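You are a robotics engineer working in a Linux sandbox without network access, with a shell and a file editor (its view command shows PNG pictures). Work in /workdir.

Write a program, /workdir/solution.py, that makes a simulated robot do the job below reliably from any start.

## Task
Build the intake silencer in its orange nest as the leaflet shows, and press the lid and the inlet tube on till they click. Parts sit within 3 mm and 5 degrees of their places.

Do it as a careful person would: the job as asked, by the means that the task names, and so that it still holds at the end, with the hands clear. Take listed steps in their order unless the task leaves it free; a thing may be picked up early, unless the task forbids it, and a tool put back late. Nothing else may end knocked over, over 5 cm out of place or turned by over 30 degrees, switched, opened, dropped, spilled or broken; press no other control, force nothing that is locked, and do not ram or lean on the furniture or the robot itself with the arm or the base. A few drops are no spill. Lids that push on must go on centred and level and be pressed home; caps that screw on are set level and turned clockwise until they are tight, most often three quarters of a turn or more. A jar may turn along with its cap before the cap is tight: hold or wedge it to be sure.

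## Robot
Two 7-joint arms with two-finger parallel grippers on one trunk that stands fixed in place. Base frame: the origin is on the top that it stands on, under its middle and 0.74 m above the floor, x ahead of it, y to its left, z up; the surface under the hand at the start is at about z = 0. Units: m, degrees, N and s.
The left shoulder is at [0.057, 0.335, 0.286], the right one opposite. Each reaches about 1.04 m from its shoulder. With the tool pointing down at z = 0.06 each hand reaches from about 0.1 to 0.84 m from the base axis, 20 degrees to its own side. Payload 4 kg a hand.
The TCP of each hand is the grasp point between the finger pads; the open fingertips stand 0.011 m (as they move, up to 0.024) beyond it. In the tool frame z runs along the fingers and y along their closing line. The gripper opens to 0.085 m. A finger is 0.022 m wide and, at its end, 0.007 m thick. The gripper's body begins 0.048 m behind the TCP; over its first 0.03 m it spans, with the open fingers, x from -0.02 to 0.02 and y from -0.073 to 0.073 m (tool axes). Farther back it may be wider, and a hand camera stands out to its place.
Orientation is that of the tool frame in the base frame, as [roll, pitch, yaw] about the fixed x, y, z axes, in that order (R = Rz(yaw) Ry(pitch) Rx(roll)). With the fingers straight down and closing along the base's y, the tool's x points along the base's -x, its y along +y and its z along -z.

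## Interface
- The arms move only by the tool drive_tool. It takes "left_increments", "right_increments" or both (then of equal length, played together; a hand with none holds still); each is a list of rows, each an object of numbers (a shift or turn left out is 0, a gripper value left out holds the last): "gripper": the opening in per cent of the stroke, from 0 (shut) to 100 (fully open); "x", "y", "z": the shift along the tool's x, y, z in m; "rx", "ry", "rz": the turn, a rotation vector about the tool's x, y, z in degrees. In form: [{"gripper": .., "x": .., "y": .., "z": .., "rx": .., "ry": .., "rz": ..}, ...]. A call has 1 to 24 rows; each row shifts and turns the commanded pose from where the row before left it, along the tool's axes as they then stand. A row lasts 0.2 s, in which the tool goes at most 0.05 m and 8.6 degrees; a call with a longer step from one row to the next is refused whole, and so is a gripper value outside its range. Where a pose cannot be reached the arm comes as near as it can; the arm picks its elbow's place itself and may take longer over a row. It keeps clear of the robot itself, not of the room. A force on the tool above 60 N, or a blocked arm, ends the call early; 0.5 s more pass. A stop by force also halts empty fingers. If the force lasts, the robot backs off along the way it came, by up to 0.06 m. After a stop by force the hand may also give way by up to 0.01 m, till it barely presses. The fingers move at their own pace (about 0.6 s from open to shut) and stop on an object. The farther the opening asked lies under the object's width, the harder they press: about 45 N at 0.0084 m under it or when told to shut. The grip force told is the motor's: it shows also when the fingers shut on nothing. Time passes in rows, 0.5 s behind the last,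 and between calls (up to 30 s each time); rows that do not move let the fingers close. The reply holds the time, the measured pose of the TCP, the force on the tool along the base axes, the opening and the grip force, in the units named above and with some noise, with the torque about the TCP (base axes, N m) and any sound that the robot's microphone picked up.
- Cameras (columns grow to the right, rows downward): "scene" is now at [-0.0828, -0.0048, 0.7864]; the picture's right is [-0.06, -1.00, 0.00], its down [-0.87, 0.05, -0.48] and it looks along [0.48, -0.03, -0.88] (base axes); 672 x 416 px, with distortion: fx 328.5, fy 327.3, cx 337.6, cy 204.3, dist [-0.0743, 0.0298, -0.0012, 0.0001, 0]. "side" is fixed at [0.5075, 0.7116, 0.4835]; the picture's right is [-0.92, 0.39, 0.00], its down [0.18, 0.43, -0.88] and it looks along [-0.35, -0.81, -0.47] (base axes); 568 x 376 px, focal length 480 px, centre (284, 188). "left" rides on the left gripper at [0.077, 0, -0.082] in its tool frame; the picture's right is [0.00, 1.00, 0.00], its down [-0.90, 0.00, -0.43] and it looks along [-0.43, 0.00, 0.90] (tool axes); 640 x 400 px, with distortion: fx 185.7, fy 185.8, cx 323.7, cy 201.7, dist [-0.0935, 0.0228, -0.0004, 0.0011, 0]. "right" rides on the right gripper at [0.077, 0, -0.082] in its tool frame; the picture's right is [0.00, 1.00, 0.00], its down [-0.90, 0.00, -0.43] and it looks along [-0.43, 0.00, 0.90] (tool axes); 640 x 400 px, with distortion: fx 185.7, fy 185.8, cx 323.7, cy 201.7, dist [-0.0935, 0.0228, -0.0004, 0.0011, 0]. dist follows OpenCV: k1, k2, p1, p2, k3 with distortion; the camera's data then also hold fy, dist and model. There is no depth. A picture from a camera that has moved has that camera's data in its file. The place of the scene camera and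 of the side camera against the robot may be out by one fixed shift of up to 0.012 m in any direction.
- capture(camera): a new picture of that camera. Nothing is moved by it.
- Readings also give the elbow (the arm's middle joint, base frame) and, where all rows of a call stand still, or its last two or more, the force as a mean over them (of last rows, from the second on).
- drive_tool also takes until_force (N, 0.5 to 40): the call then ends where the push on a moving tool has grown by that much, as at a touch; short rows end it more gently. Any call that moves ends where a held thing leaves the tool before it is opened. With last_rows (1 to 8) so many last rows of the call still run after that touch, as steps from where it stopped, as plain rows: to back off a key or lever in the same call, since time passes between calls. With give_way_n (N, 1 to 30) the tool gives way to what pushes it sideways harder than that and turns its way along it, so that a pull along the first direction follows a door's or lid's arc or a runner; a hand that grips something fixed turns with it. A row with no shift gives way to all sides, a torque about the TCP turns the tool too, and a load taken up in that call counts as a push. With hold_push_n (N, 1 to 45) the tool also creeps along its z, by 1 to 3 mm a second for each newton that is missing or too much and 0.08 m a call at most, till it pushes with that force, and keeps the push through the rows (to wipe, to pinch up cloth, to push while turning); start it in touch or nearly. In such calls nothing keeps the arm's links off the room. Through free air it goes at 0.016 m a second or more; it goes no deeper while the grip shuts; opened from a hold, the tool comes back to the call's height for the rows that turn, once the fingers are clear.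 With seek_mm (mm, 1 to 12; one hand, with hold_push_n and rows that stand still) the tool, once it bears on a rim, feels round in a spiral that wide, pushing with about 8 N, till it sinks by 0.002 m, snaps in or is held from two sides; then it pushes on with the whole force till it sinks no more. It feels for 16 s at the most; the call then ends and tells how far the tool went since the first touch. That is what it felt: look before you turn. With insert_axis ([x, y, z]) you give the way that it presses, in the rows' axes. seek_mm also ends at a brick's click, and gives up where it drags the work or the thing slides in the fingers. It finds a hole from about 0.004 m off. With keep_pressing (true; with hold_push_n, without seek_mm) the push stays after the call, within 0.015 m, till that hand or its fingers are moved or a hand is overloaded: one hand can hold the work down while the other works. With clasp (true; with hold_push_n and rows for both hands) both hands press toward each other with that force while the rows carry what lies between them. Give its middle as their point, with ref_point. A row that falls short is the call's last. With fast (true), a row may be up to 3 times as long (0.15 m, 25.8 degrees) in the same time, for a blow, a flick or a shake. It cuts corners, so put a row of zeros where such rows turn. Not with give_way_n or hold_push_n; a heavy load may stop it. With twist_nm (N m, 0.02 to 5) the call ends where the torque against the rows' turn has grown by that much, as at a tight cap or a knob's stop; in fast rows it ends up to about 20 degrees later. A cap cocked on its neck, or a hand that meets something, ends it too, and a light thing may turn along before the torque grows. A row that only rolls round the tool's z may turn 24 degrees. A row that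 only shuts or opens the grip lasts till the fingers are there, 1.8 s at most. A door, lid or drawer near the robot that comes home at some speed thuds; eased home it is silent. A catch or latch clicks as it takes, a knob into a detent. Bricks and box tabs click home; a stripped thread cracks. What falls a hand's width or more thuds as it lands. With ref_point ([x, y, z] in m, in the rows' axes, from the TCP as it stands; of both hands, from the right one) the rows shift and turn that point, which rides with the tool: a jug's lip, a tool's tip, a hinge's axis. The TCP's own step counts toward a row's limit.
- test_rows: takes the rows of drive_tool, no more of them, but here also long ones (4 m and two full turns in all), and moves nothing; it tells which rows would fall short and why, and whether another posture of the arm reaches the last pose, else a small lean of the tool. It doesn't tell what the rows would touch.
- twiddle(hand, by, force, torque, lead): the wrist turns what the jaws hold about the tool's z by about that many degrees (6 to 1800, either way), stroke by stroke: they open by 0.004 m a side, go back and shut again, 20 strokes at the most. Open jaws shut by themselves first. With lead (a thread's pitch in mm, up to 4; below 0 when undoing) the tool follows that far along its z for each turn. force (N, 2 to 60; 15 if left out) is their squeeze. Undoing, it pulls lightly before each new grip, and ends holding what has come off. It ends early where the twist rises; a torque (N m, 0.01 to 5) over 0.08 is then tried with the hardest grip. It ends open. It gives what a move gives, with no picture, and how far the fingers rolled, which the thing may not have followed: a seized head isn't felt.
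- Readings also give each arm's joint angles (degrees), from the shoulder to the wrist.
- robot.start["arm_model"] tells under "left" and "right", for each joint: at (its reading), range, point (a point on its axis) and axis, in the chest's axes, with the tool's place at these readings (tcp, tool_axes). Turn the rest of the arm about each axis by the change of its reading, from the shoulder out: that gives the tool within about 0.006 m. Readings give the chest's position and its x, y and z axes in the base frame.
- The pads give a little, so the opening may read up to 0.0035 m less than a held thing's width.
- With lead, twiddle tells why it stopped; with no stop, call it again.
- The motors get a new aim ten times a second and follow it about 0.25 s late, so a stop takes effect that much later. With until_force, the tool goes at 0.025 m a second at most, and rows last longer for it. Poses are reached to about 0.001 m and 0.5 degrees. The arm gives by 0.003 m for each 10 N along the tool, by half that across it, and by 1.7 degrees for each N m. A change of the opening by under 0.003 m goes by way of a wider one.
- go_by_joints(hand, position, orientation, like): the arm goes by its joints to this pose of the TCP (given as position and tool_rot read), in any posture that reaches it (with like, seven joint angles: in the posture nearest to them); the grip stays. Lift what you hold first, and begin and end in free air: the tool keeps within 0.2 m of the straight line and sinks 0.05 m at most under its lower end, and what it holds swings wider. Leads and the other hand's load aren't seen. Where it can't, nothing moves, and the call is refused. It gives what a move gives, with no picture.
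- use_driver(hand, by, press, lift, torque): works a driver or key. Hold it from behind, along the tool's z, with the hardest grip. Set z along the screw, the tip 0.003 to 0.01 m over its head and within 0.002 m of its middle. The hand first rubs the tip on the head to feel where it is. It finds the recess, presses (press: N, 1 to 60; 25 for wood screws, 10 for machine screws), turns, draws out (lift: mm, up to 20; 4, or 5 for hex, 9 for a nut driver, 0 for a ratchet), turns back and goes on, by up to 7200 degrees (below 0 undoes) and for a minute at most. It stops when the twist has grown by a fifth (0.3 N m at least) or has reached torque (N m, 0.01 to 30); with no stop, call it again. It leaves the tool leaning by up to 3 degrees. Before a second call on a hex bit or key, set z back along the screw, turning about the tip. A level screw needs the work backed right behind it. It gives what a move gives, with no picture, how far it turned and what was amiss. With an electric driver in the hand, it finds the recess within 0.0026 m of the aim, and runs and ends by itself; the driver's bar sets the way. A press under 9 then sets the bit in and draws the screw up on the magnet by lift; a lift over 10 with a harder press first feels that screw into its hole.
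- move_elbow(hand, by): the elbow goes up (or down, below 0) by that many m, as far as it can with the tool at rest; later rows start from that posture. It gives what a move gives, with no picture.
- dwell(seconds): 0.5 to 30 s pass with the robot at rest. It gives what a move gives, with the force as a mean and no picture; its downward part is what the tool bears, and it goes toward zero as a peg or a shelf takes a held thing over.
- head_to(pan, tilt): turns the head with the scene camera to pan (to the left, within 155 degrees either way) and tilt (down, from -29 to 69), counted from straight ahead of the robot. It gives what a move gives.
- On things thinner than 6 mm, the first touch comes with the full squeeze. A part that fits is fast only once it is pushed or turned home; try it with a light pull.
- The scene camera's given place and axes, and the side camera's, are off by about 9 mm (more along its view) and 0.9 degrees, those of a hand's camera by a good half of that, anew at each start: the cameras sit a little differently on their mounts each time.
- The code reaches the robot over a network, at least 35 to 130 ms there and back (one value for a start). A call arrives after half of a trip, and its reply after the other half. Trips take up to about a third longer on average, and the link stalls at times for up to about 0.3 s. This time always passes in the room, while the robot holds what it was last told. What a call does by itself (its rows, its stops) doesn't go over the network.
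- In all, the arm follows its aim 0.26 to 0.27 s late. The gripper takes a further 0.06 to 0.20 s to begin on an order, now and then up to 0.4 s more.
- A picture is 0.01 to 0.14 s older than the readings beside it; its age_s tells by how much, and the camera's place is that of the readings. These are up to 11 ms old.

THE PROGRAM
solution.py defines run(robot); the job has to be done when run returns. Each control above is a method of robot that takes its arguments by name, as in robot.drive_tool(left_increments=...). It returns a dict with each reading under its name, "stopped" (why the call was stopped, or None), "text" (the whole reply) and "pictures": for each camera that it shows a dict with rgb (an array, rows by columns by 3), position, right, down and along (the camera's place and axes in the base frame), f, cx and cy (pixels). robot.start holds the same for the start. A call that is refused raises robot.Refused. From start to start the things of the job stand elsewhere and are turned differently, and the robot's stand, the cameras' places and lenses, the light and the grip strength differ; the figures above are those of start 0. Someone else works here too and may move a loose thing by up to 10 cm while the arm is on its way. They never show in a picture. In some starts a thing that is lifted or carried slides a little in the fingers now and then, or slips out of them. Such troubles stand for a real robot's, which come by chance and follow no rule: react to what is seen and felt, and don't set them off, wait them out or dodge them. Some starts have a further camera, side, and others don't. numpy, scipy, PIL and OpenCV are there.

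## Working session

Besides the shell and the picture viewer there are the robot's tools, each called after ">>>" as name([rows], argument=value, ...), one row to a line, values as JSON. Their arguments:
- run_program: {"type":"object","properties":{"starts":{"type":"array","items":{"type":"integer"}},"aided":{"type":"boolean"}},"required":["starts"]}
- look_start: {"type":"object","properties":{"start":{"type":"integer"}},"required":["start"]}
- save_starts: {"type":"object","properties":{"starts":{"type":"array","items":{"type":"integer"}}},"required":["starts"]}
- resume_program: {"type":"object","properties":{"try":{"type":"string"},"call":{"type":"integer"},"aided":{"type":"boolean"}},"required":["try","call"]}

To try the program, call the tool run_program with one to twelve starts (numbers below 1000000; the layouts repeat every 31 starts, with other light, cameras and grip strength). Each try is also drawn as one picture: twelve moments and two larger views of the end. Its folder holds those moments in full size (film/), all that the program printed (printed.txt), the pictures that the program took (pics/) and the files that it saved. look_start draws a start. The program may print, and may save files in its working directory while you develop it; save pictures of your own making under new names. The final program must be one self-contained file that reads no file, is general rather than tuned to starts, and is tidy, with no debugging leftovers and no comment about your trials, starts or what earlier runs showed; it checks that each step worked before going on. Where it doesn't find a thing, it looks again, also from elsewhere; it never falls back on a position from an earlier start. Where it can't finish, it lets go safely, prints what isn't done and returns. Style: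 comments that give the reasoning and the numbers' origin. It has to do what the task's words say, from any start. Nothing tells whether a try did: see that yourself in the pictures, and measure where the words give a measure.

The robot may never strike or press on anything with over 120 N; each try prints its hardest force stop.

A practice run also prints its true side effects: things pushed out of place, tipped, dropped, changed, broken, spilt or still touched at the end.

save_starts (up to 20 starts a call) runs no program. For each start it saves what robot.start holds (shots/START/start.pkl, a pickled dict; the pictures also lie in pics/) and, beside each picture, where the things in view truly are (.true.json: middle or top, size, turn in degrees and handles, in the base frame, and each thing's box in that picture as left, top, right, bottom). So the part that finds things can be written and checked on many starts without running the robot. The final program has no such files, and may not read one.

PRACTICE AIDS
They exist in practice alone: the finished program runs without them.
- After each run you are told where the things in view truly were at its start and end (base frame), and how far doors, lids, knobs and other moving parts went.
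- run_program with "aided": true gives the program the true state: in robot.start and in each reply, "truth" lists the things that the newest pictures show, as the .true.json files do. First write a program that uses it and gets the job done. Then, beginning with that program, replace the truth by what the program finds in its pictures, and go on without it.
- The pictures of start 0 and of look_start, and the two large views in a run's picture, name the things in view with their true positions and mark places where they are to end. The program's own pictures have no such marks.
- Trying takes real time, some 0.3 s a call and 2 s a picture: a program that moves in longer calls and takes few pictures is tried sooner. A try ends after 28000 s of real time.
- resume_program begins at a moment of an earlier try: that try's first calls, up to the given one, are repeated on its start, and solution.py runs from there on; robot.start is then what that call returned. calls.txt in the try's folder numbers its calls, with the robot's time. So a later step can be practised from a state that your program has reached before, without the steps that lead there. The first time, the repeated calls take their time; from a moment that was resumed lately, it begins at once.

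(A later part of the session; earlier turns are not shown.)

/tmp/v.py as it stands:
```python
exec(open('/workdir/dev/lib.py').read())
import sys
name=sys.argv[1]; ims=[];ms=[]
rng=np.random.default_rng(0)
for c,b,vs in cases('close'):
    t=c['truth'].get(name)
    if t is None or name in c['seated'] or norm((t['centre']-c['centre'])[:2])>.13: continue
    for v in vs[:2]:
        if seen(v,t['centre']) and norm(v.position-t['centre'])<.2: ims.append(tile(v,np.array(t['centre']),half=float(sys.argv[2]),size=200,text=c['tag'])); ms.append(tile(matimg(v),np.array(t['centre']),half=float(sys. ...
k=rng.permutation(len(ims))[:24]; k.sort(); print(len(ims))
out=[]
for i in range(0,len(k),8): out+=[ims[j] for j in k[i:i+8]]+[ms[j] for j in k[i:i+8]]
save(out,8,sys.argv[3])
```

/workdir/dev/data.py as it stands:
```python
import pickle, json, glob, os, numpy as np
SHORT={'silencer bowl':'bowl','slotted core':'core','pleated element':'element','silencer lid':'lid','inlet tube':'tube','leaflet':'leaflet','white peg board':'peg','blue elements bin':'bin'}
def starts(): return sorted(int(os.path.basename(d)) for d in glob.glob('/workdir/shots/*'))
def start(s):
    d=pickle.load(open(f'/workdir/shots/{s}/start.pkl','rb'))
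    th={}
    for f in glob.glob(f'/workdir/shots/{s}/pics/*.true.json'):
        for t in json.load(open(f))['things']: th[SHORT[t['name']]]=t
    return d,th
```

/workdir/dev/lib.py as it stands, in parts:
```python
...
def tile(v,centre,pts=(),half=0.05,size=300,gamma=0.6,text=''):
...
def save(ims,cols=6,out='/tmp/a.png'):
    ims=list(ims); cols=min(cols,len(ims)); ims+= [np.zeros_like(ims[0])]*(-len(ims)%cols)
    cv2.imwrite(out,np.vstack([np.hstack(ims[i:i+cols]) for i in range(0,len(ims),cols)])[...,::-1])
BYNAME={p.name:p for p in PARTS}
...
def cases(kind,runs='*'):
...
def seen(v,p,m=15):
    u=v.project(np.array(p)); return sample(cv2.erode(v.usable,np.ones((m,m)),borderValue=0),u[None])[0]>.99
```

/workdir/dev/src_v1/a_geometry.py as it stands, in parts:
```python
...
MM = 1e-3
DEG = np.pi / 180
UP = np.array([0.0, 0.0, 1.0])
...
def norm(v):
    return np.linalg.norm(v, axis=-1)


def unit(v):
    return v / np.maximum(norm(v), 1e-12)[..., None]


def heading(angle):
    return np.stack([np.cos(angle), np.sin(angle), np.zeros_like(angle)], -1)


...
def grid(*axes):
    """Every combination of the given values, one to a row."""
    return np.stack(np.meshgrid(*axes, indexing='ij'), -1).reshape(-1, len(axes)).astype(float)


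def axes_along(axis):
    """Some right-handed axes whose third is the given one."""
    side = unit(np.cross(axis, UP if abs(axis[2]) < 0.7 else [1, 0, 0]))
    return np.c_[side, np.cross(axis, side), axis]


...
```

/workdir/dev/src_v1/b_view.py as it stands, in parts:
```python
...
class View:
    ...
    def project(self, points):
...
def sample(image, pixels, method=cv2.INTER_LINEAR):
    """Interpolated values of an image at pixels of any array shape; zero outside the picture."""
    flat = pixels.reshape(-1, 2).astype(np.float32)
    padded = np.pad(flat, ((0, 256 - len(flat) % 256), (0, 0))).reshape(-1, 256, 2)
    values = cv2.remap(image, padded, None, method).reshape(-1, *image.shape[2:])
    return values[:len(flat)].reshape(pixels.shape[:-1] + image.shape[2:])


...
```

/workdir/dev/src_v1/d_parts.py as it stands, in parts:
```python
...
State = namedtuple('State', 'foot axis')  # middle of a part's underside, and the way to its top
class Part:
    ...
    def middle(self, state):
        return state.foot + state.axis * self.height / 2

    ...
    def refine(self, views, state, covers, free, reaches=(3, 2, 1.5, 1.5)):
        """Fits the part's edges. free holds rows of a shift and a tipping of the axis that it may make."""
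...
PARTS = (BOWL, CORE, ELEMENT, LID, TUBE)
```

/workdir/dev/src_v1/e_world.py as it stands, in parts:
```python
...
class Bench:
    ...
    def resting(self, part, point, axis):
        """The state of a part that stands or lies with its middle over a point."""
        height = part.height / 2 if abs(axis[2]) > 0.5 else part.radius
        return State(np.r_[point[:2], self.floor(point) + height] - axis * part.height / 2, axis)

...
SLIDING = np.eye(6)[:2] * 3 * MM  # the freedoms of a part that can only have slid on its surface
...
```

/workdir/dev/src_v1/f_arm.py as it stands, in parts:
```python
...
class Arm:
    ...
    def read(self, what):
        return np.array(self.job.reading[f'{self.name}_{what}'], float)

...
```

View /tmp/a.png

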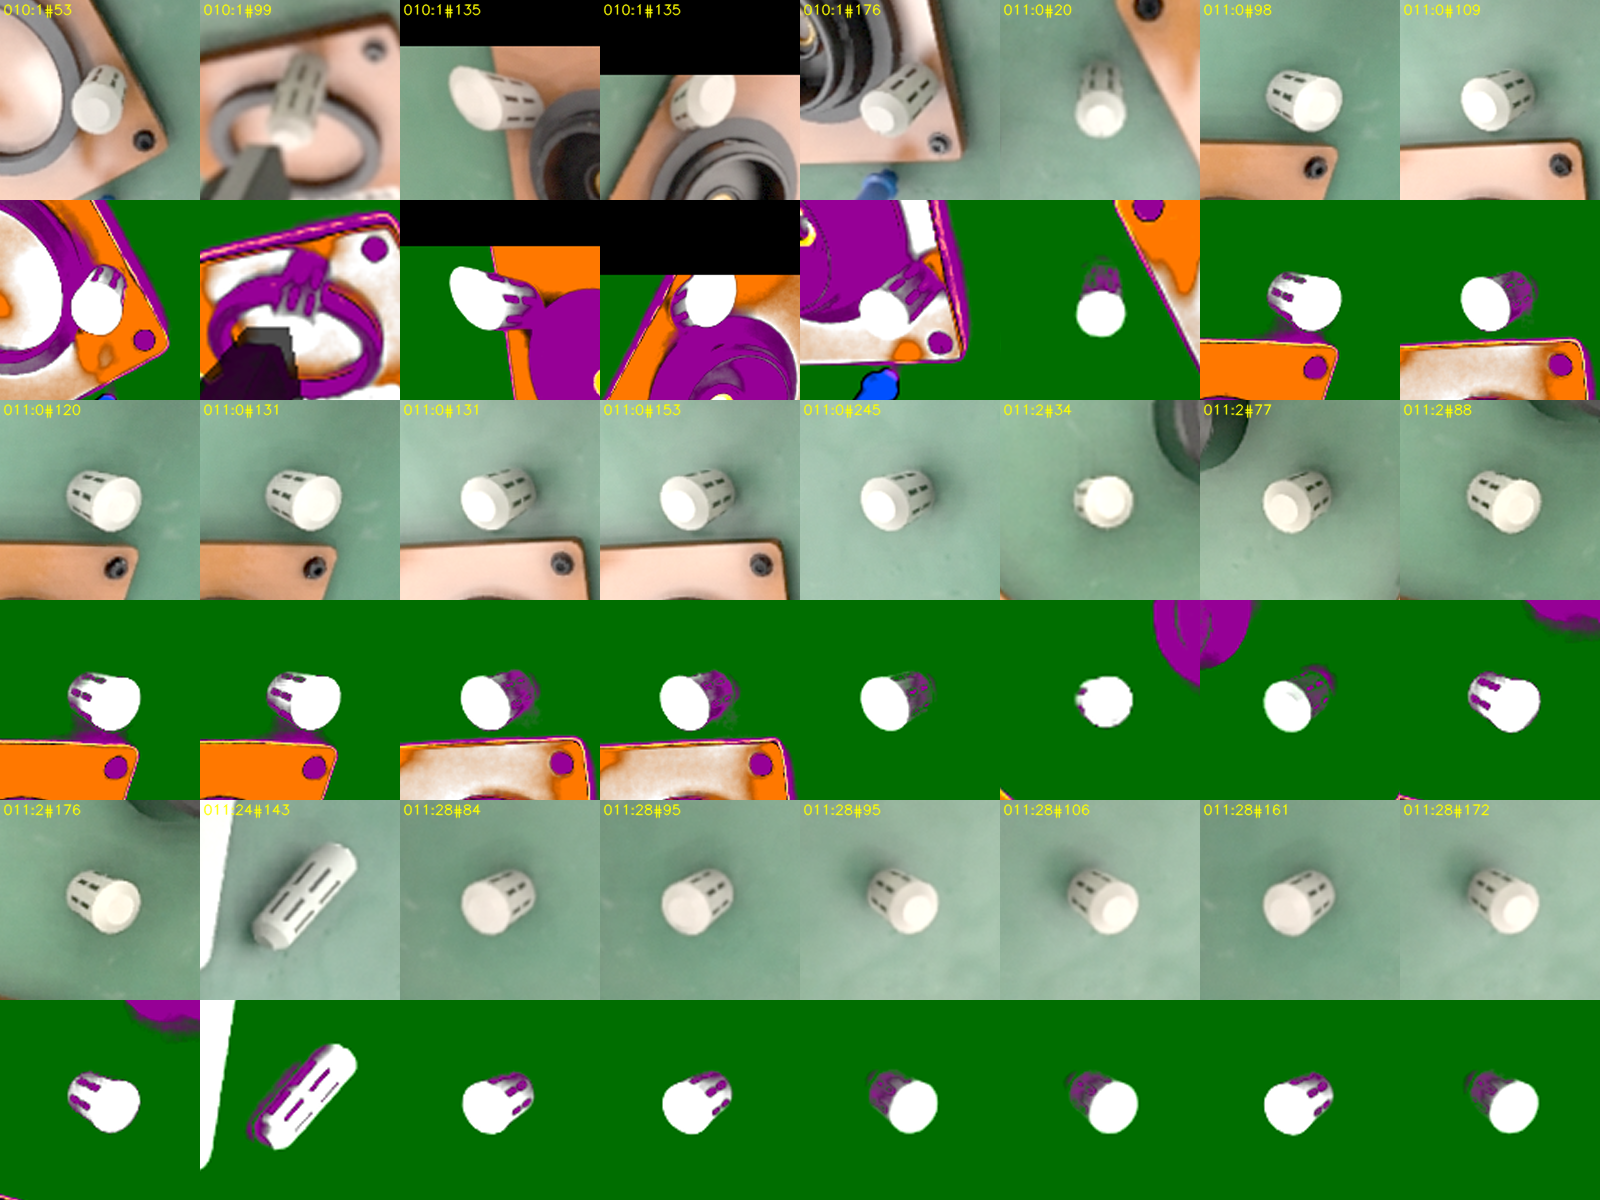

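View /tmp/b.png

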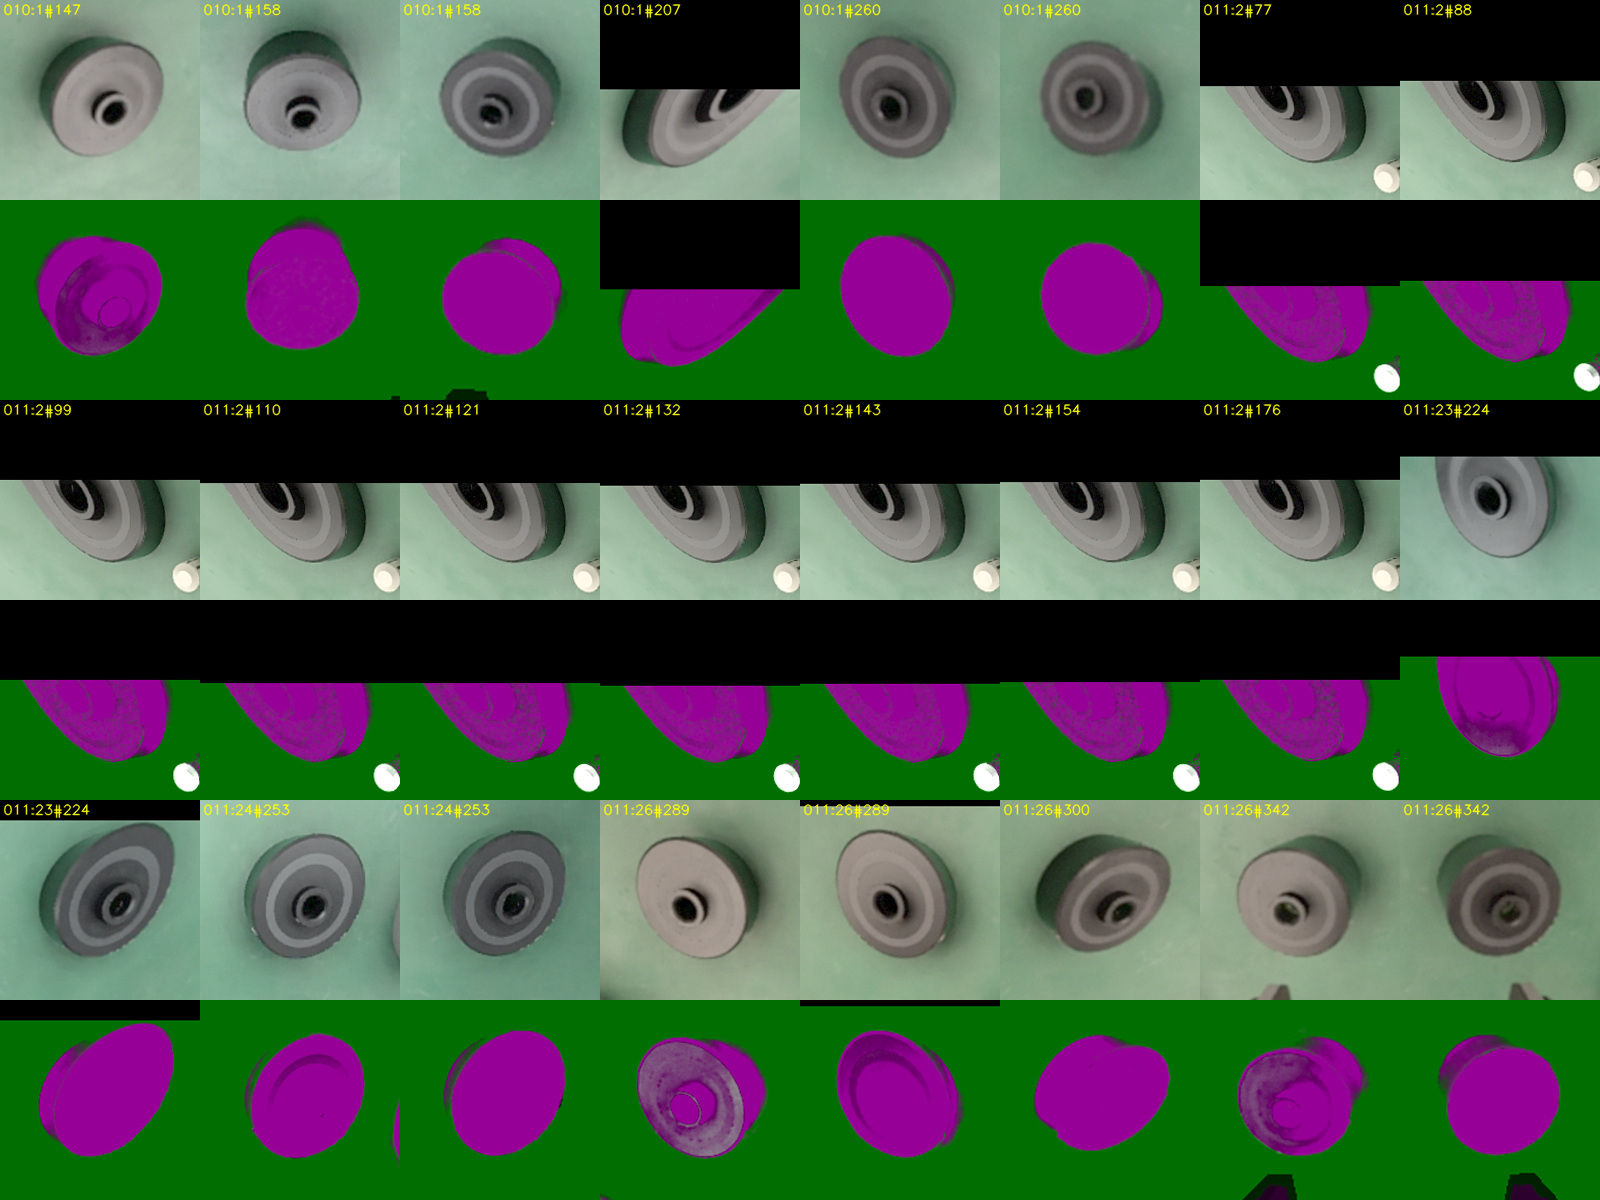

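View /tmp/c.png

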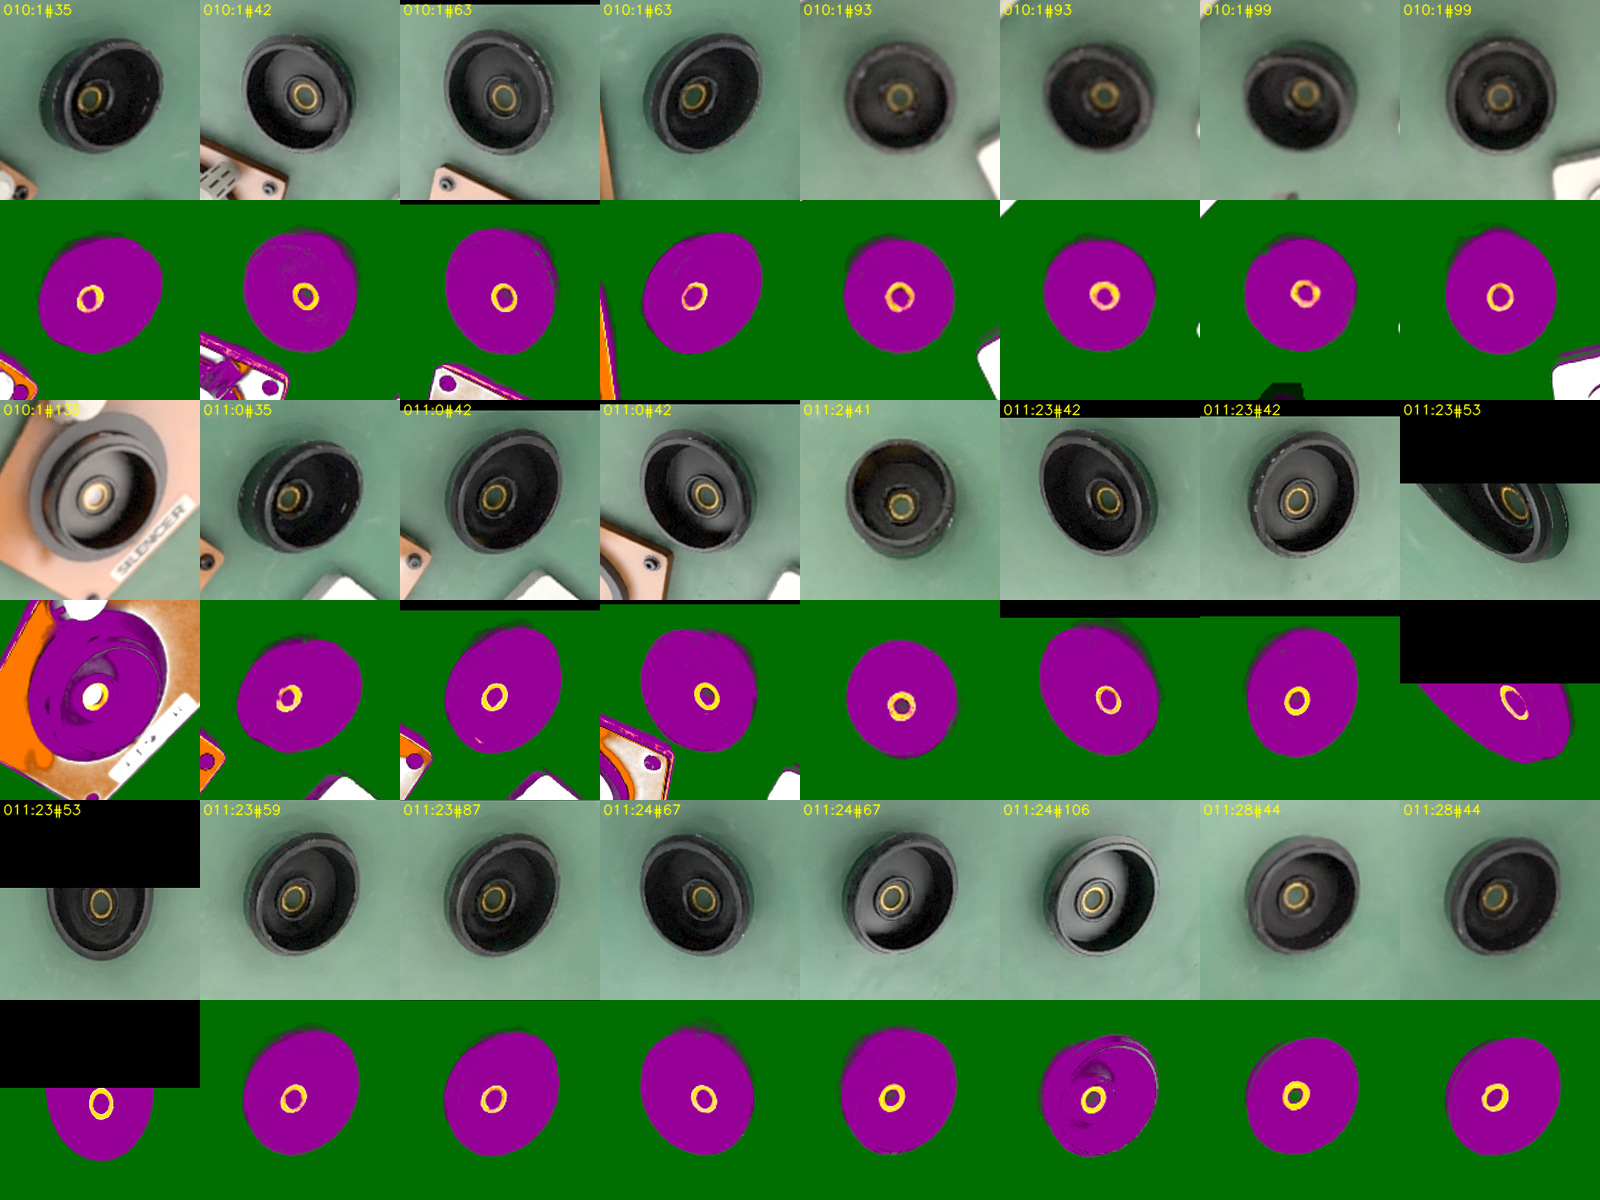

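```bash
cd /workdir; cat > dev/rz.py <<'EOF'
exec(open('/workdir/dev/lib.py').read())
# mean oriented edge strength of circles (r,z), far half and near half apart
R=np.arange(2,31,.25)*MM; Z=np.arange(-2,50,.5)*MM
acc={}
def add(part,v,foot):
    cam=v.position-foot; a0=np.arctan2(cam[1],cam[0])
    for half,(lo,hi) in enumerate(((110,250),(-70,70))):
        o=heading(a0+DEG*np.linspace(lo,hi,24))
        P=foot+R[None,:,None,None]*o+Z[:,None,None,None]*UP
        u=v.project(P); t=unit(v.project(P+1e-4*np.cross(UP,o))-u); n=t[...,::-1]*[1,-1]
        gn=norm(sample(v.tone,u+.5*n,cv2.INTER_CUBIC)-sample(v.tone,u-.5*n,cv2.INTER_CUBIC)); w=sample(v.usable,u)>.99
        s=acc.setdefault((part.name,half),[0,0]); s[0]=s[0]+(np.minimum(gn,.25)*w).sum(-1); s[1]=s[1]+w.sum(-1)
done=set()
for c,b,vs in cases('close'):
    for part in PARTS:
        t=c['truth'].get(part.name)
        if t is None or t['tilt']>3 or part in b.seated or t['centre'][2]>part.height/2+.002 or norm((t['centre']-c['centre'])[:2])>.13: continue
        use=[v for v in vs if seen(v,t['centre'],41) and norm(v.position-t['centre'])<.2]
        key=(c['run'],part.name,tuple(t['centre']),sum(k[:3]==(c['run'],part.name,tuple(t['centre'])) for k in done))
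        if len(use)<2 or key[3]>1: continue
        done.add(key)
        st,f=part.refine(use,b.resting(part,np.array(t['centre']),UP),[],SLIDING)
        for v in use: add(part,v,(st.foot+np.r_[t['centre'][:2],0])/2)
for c,b,vs in cases('hover'):
    part=BYNAME[c['part']]; t=c['truth'][part.name]; st=State(*c['state'])
    if t['tilt']<3 and norm(part.middle(st)-t['centre'])<.002: add(part,vs[0],st.foot)
ims=[]
for half in (0,1):
  for part in PARTS:
    s=acc[part.name,half]; m=s[0]/np.maximum(s[1],1); m=cv2.resize((255*m/m.max()).astype(np.uint8)[::-1],None,fx=2.75,fy=5.5,interpolation=cv2.INTER_CUBIC)
    m=cv2.applyColorMap(m,cv2.COLORMAP_INFERNO)[...,::-1].copy()
    f=lambda r,z:(int((r-2+.125)*11),int((49.5-z+.25)*11))
    for r in range(5,31,5): cv2.line(m,f(r,-2),f(r,50),(70,70,70),1); cv2.putText(m,str(r),f(r,48),0,.4,(0,255,255))
    for z in range(0,50,5): cv2.line(m,f(2,z),f(31,z),(70,70,70),1); cv2.putText(m,str(z),f(2,z),0,.4,(0,255,255))
    for a,b_ in part.faces: cv2.line(m,f(*a/MM),f(*b_/MM),(0,255,0),1)
    ims.append(m)
save(ims,5)
EOF
python3 dev/rz.py
```

```text
(no output)
```

View /tmp/a.png

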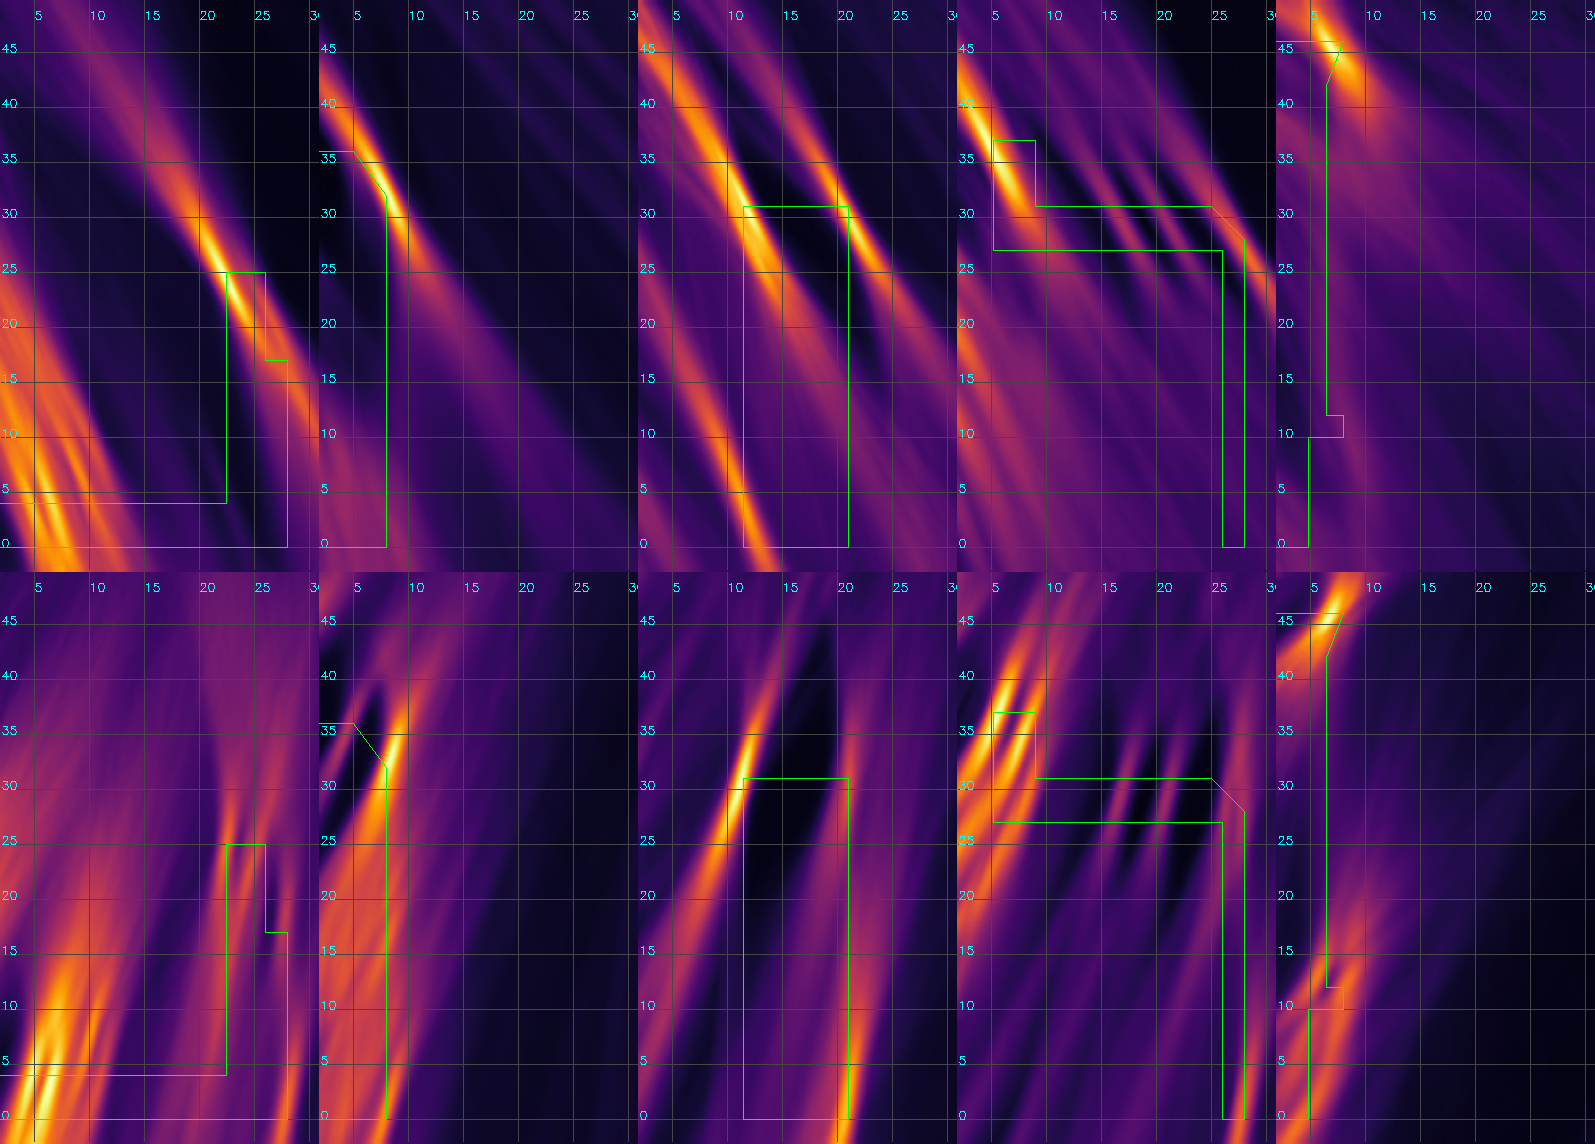

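```bash
cd /workdir; cat > /tmp/v2.py <<'EOF'
exec(open('/workdir/dev/lib.py').read())
ims=[];cnt={}
for c,b,vs in cases('grip'):
    k=(c['part'],c['run']); cnt[k]=cnt.get(k,0)+1
    if c['run'] in('011_start23','011_start26') and (cnt[k]<=3 or c['part']=='core' and cnt[k]<6):
        part=BYNAME[c['part']]; st=State(*c['state'])
        ims.append(tile(vs[0],part.middle(st),half=.045,size=260,text=c['tag']+' '+c['where'],gamma=.7))
save(ims[:36],6)
EOF
python3 /tmp/v2.py; python3 /tmp/v.py tube .035 /tmp/b.png
```

```text
29
```

View /tmp/a.png

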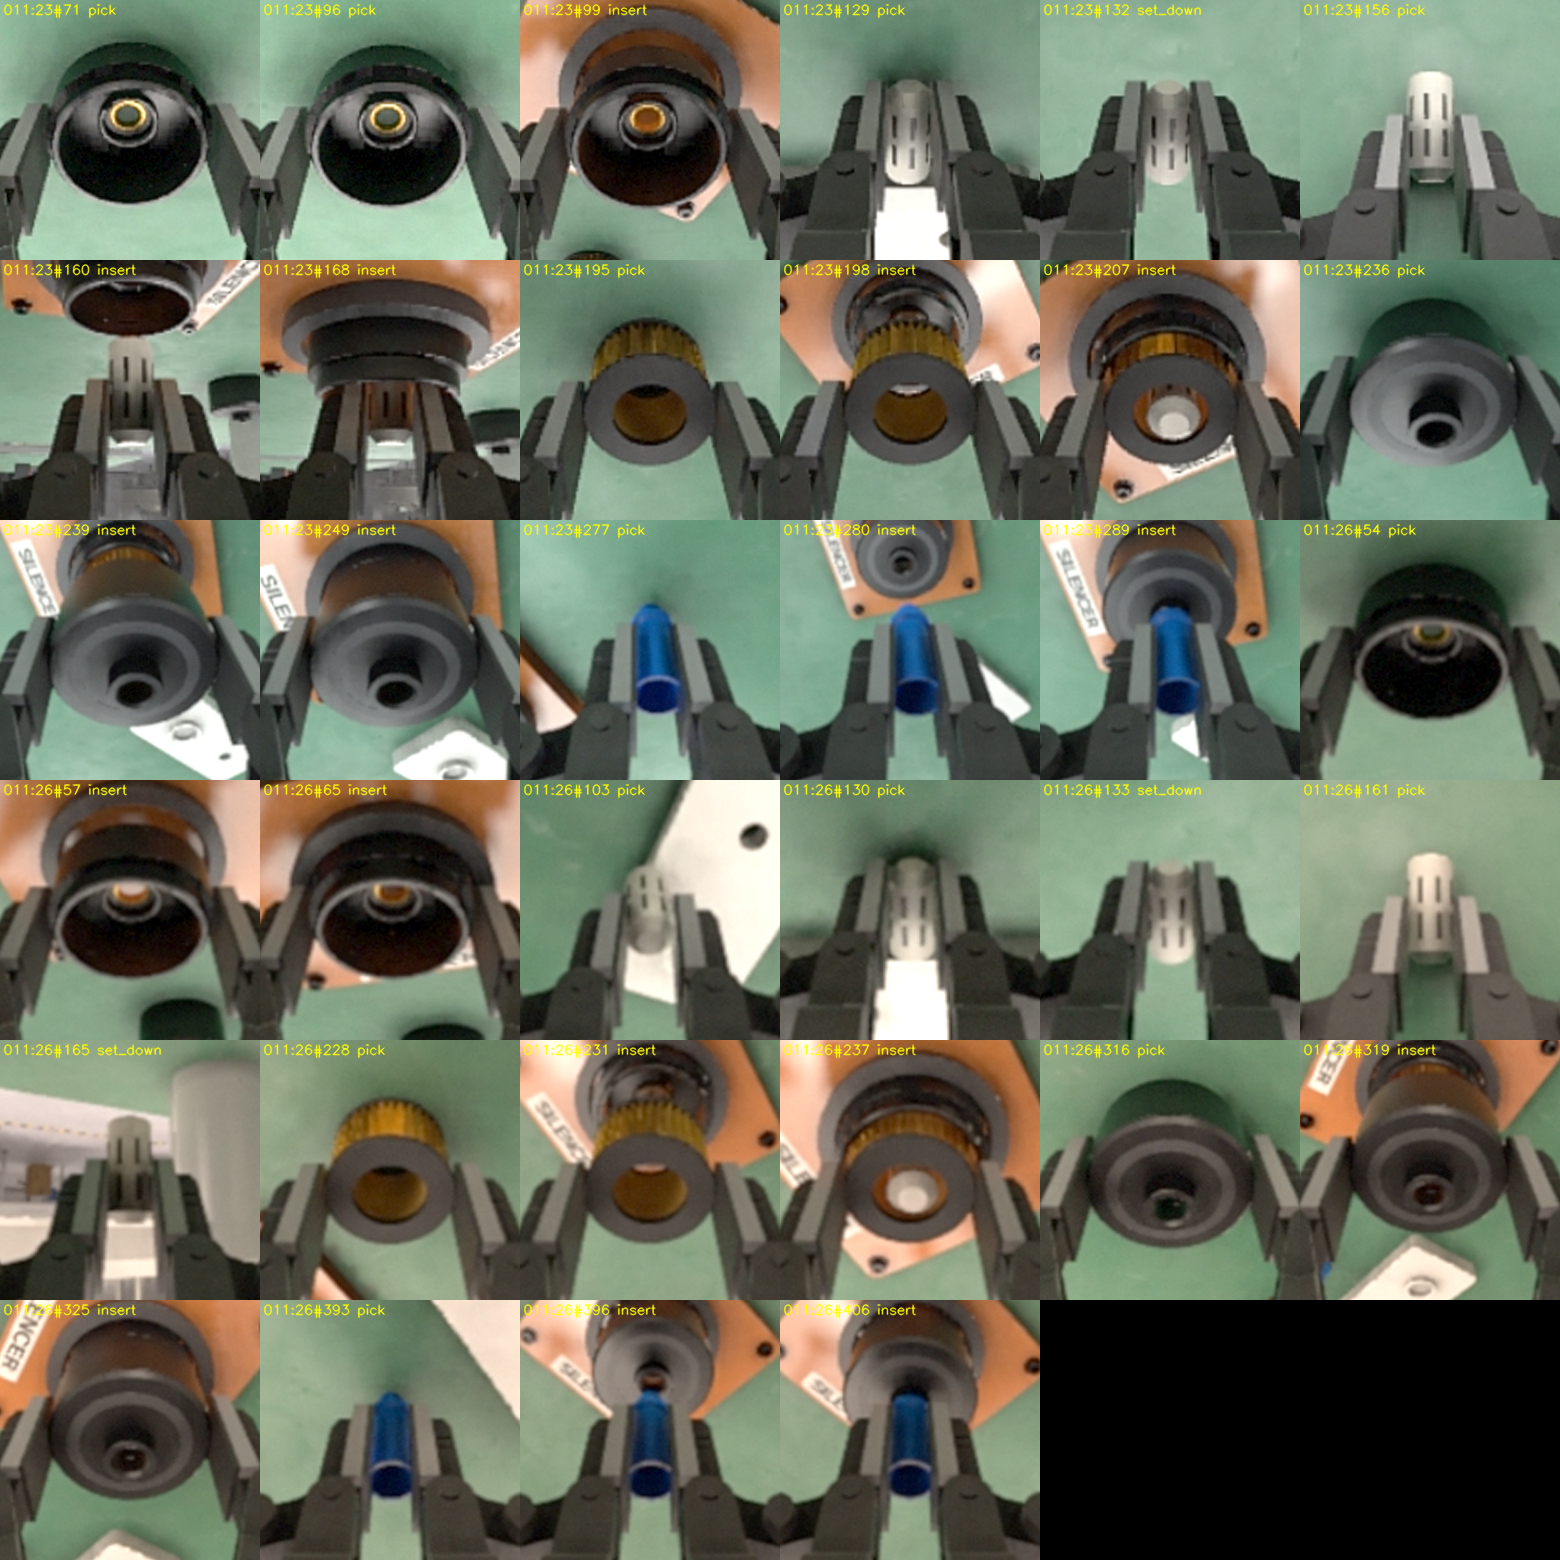

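```bash
cd /workdir; cat > /tmp/v3.py <<'EOF'
exec(open('/workdir/dev/lib.py').read())
ims=[]
for c,b,vs in cases('grip'):
    if c['tag'] in ('011:23#156','011:26#161','011:24#189'):
        st=State(*c['state']); v=vs[0]; A=axes_along(st.axis); cam=(v.position-st.foot)@A; a0=np.arctan2(cam[1],cam[0])
        g=grid(np.arange(40,-4,-.1)*MM,a0+DEG*np.linspace(-80,80,240)); P=8*MM*heading(g[:,1])+g[:,:1]*UP
        im=sample(v.rgb,v.project(st.foot+P@A.T),cv2.INTER_CUBIC).reshape(440,240,3).copy()
        for z in range(0,40,5): cv2.putText(im,str(z),(0,int((40-z)*10)+4),0,.4,(255,0,0))
        ims.append(im)
import pickle,glob
for f in sorted(glob.glob('/workdir/runs/007_start0/*.pkl'))[:0]: print(f)
for c,b,vs in cases('close'):
    if c['tag'] in ('011:23#265','011:24#292'):
        for v in vs: ims.append(cv2.resize(tile(v,np.array(c['truth']['tube']['centre']),half=.03,size=440)[:,100:340],(240,440)))
save(ims,7)
EOF
python3 /tmp/v3.py; ls runs/007_start0 | head -40; cut -c1-200 runs/011_start26/printed.txt | sed -n 14,34p
```

```text
c000_left_lid_pre.pkl
c001_left_lid_held.pkl
c002_left_lid_up.pkl
c003_left_lid_over.pkl
c004_left_lid_touch.pkl
c005_side_lid_touch.pkl
c006_left_lid_pushed.pkl
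c007_left_lid_done.pkl
c008_left_tube_pre.pkl
c009_left_tube_held.pkl
c010_left_tube_up.pkl
c011_left_tube_over.pkl
c012_left_tube_touch.pkl
c013_side_tube_touch.pkl
c014_left_tube_pushed.pkl
c015_left_tube_done.pkl
calls.txt
film
film.png
pics
printed.txt
solution.py
trouble: no way to carry the core
   #105 t147.2 {} [428.4, -66.4, 73.0] F [1.0, 0.1, -0.4] gap 0.0 stopped in row 8 (left hand): the held thing  []
trouble: stopped in row 8 (left hand): the held thing left the tool; the commanded pose is now the measured one
   lying core {'name': 'slotted core', 'centre': [0.442, -0.125, 0.008], 'size': [0.016, 0.016, 0.036], 'yaw': -98.0, 'tilt': 90, 'foot_top_z': [-0.002, 0.019]} [-0.99, 0.15, 0.02] 171.3
   lying core {'name': 'slotted core', 'centre': [0.442, -0.125, 0.008], 'size': [0.016, 0.016, 0.036], 'yaw': -98.0, 'tilt': 90, 'foot_top_z': [-0.002, 0.019]} [0.99, -0.13, -0.0] -7.7
#120 PICK left core at [442.3, -125.1, 7.2] tilt 90.0 err [0.3, -0.1, -0.8] true tilt 90 yaw/lean [172.0, 0.0] RELAY 20.0
#130 grip core gap 16.2 foot [-26.2, 0.0, 19.8] seen [-0.5, 0.0, 1.8] 0.0 fit 0.69 true [0.6, -0.1, -0.8] 90 foot z 7.2
#133 grip core gap 16.2 foot [-26.2, 0.0, 19.8] seen [0.2, 0.0, 0.4] -0.4 fit 0.55 true [-0.5, -0.4, -0.3] 90 foot z 65.7
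   #138 t194.4 {'until_force': 3} [218.4, -144.8, 27.1] F [-0.2, 0.3, 1.8] gap 16.2 stopped in row 2 (left hand): the force on th []
   lying core {'name': 'slotted core', 'centre': [0.211, -0.141, 0.008], 'size': [0.016, 0.016, 0.036], 'yaw': -120.0, 'tilt': 90, 'foot_top_z': [-0.003, 0.018]} [0.86, -0.51, -0.04] -30.7
#150 PICK right core at [211.1, -140.7, 8.1] tilt 92.2 err [0.1, 0.3, 0.1] true tilt 90 yaw/lean [-31.0, 45.0] direct 20.0
#161 grip core gap 16.1 foot [14.1, 0.0, 40.8] seen [-0.5, 0.0, 0.8] -0.4 fit 0.88 true [0.2, -0.5, 0.3] 90 foot z 8.8
trouble: no way to carry the core
#165 grip core gap 16.1 foot [14.1, 0.0, 40.8] seen [-2.0, 0.0, 2.6] -1.0 fit 0.80 true [-0.1, -0.1, 0.0] 3 foot z 109.9
   #170 t258.7 {'until_force': 3} [224.9, -130.4, 38.5] F [-0.9, 0.1, 0.5] gap 16.1 stopped in row 22 (right hand): the force on  []
#180 PICK right core at [205.9, -141.1, 18.0] tilt 0.0 err [-0.1, -0.1, 0.0] true tilt 0 yaw/lean [-105.0, -10.0] direct 20.0
#191 grip core gap 15.8 foot [4.7, -0.0, 44.1] seen [-1.1, 0.0, 1.8] -0.2 fit 0.62 true [0.3, -0.1, -0.1] 0 foot z 0.0
#194 grip core gap 15.8 foot [4.7, -0.0, 44.1] seen [-0.0, 0.0, 0.3] -0.4 fit 0.51 true [0.5, 0.1, -0.4] 0 foot z 44.7
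   #202 t304.2 {'until_force': 4} [322.7, 51.5, 58.3] F [-0.4, 0.2, 0.6] gap 15.8 stopped in row 7 (right hand): the force on t []
#203 grip core gap 15.8 foot [4.7, -0.0, 44.1] seen [-1.4, 0.0, 0.1] 1.2 fit 0.70 true [0.6, -0.1, -0.1] 0 foot z 14.0
#211 confirm core at [320.6, 49.7, 33.8] tilt 1.0 err [-0.4, -0.3, 1.8] true tilt 0 off home [1.5, -0.0, 1.8] s0.41
```

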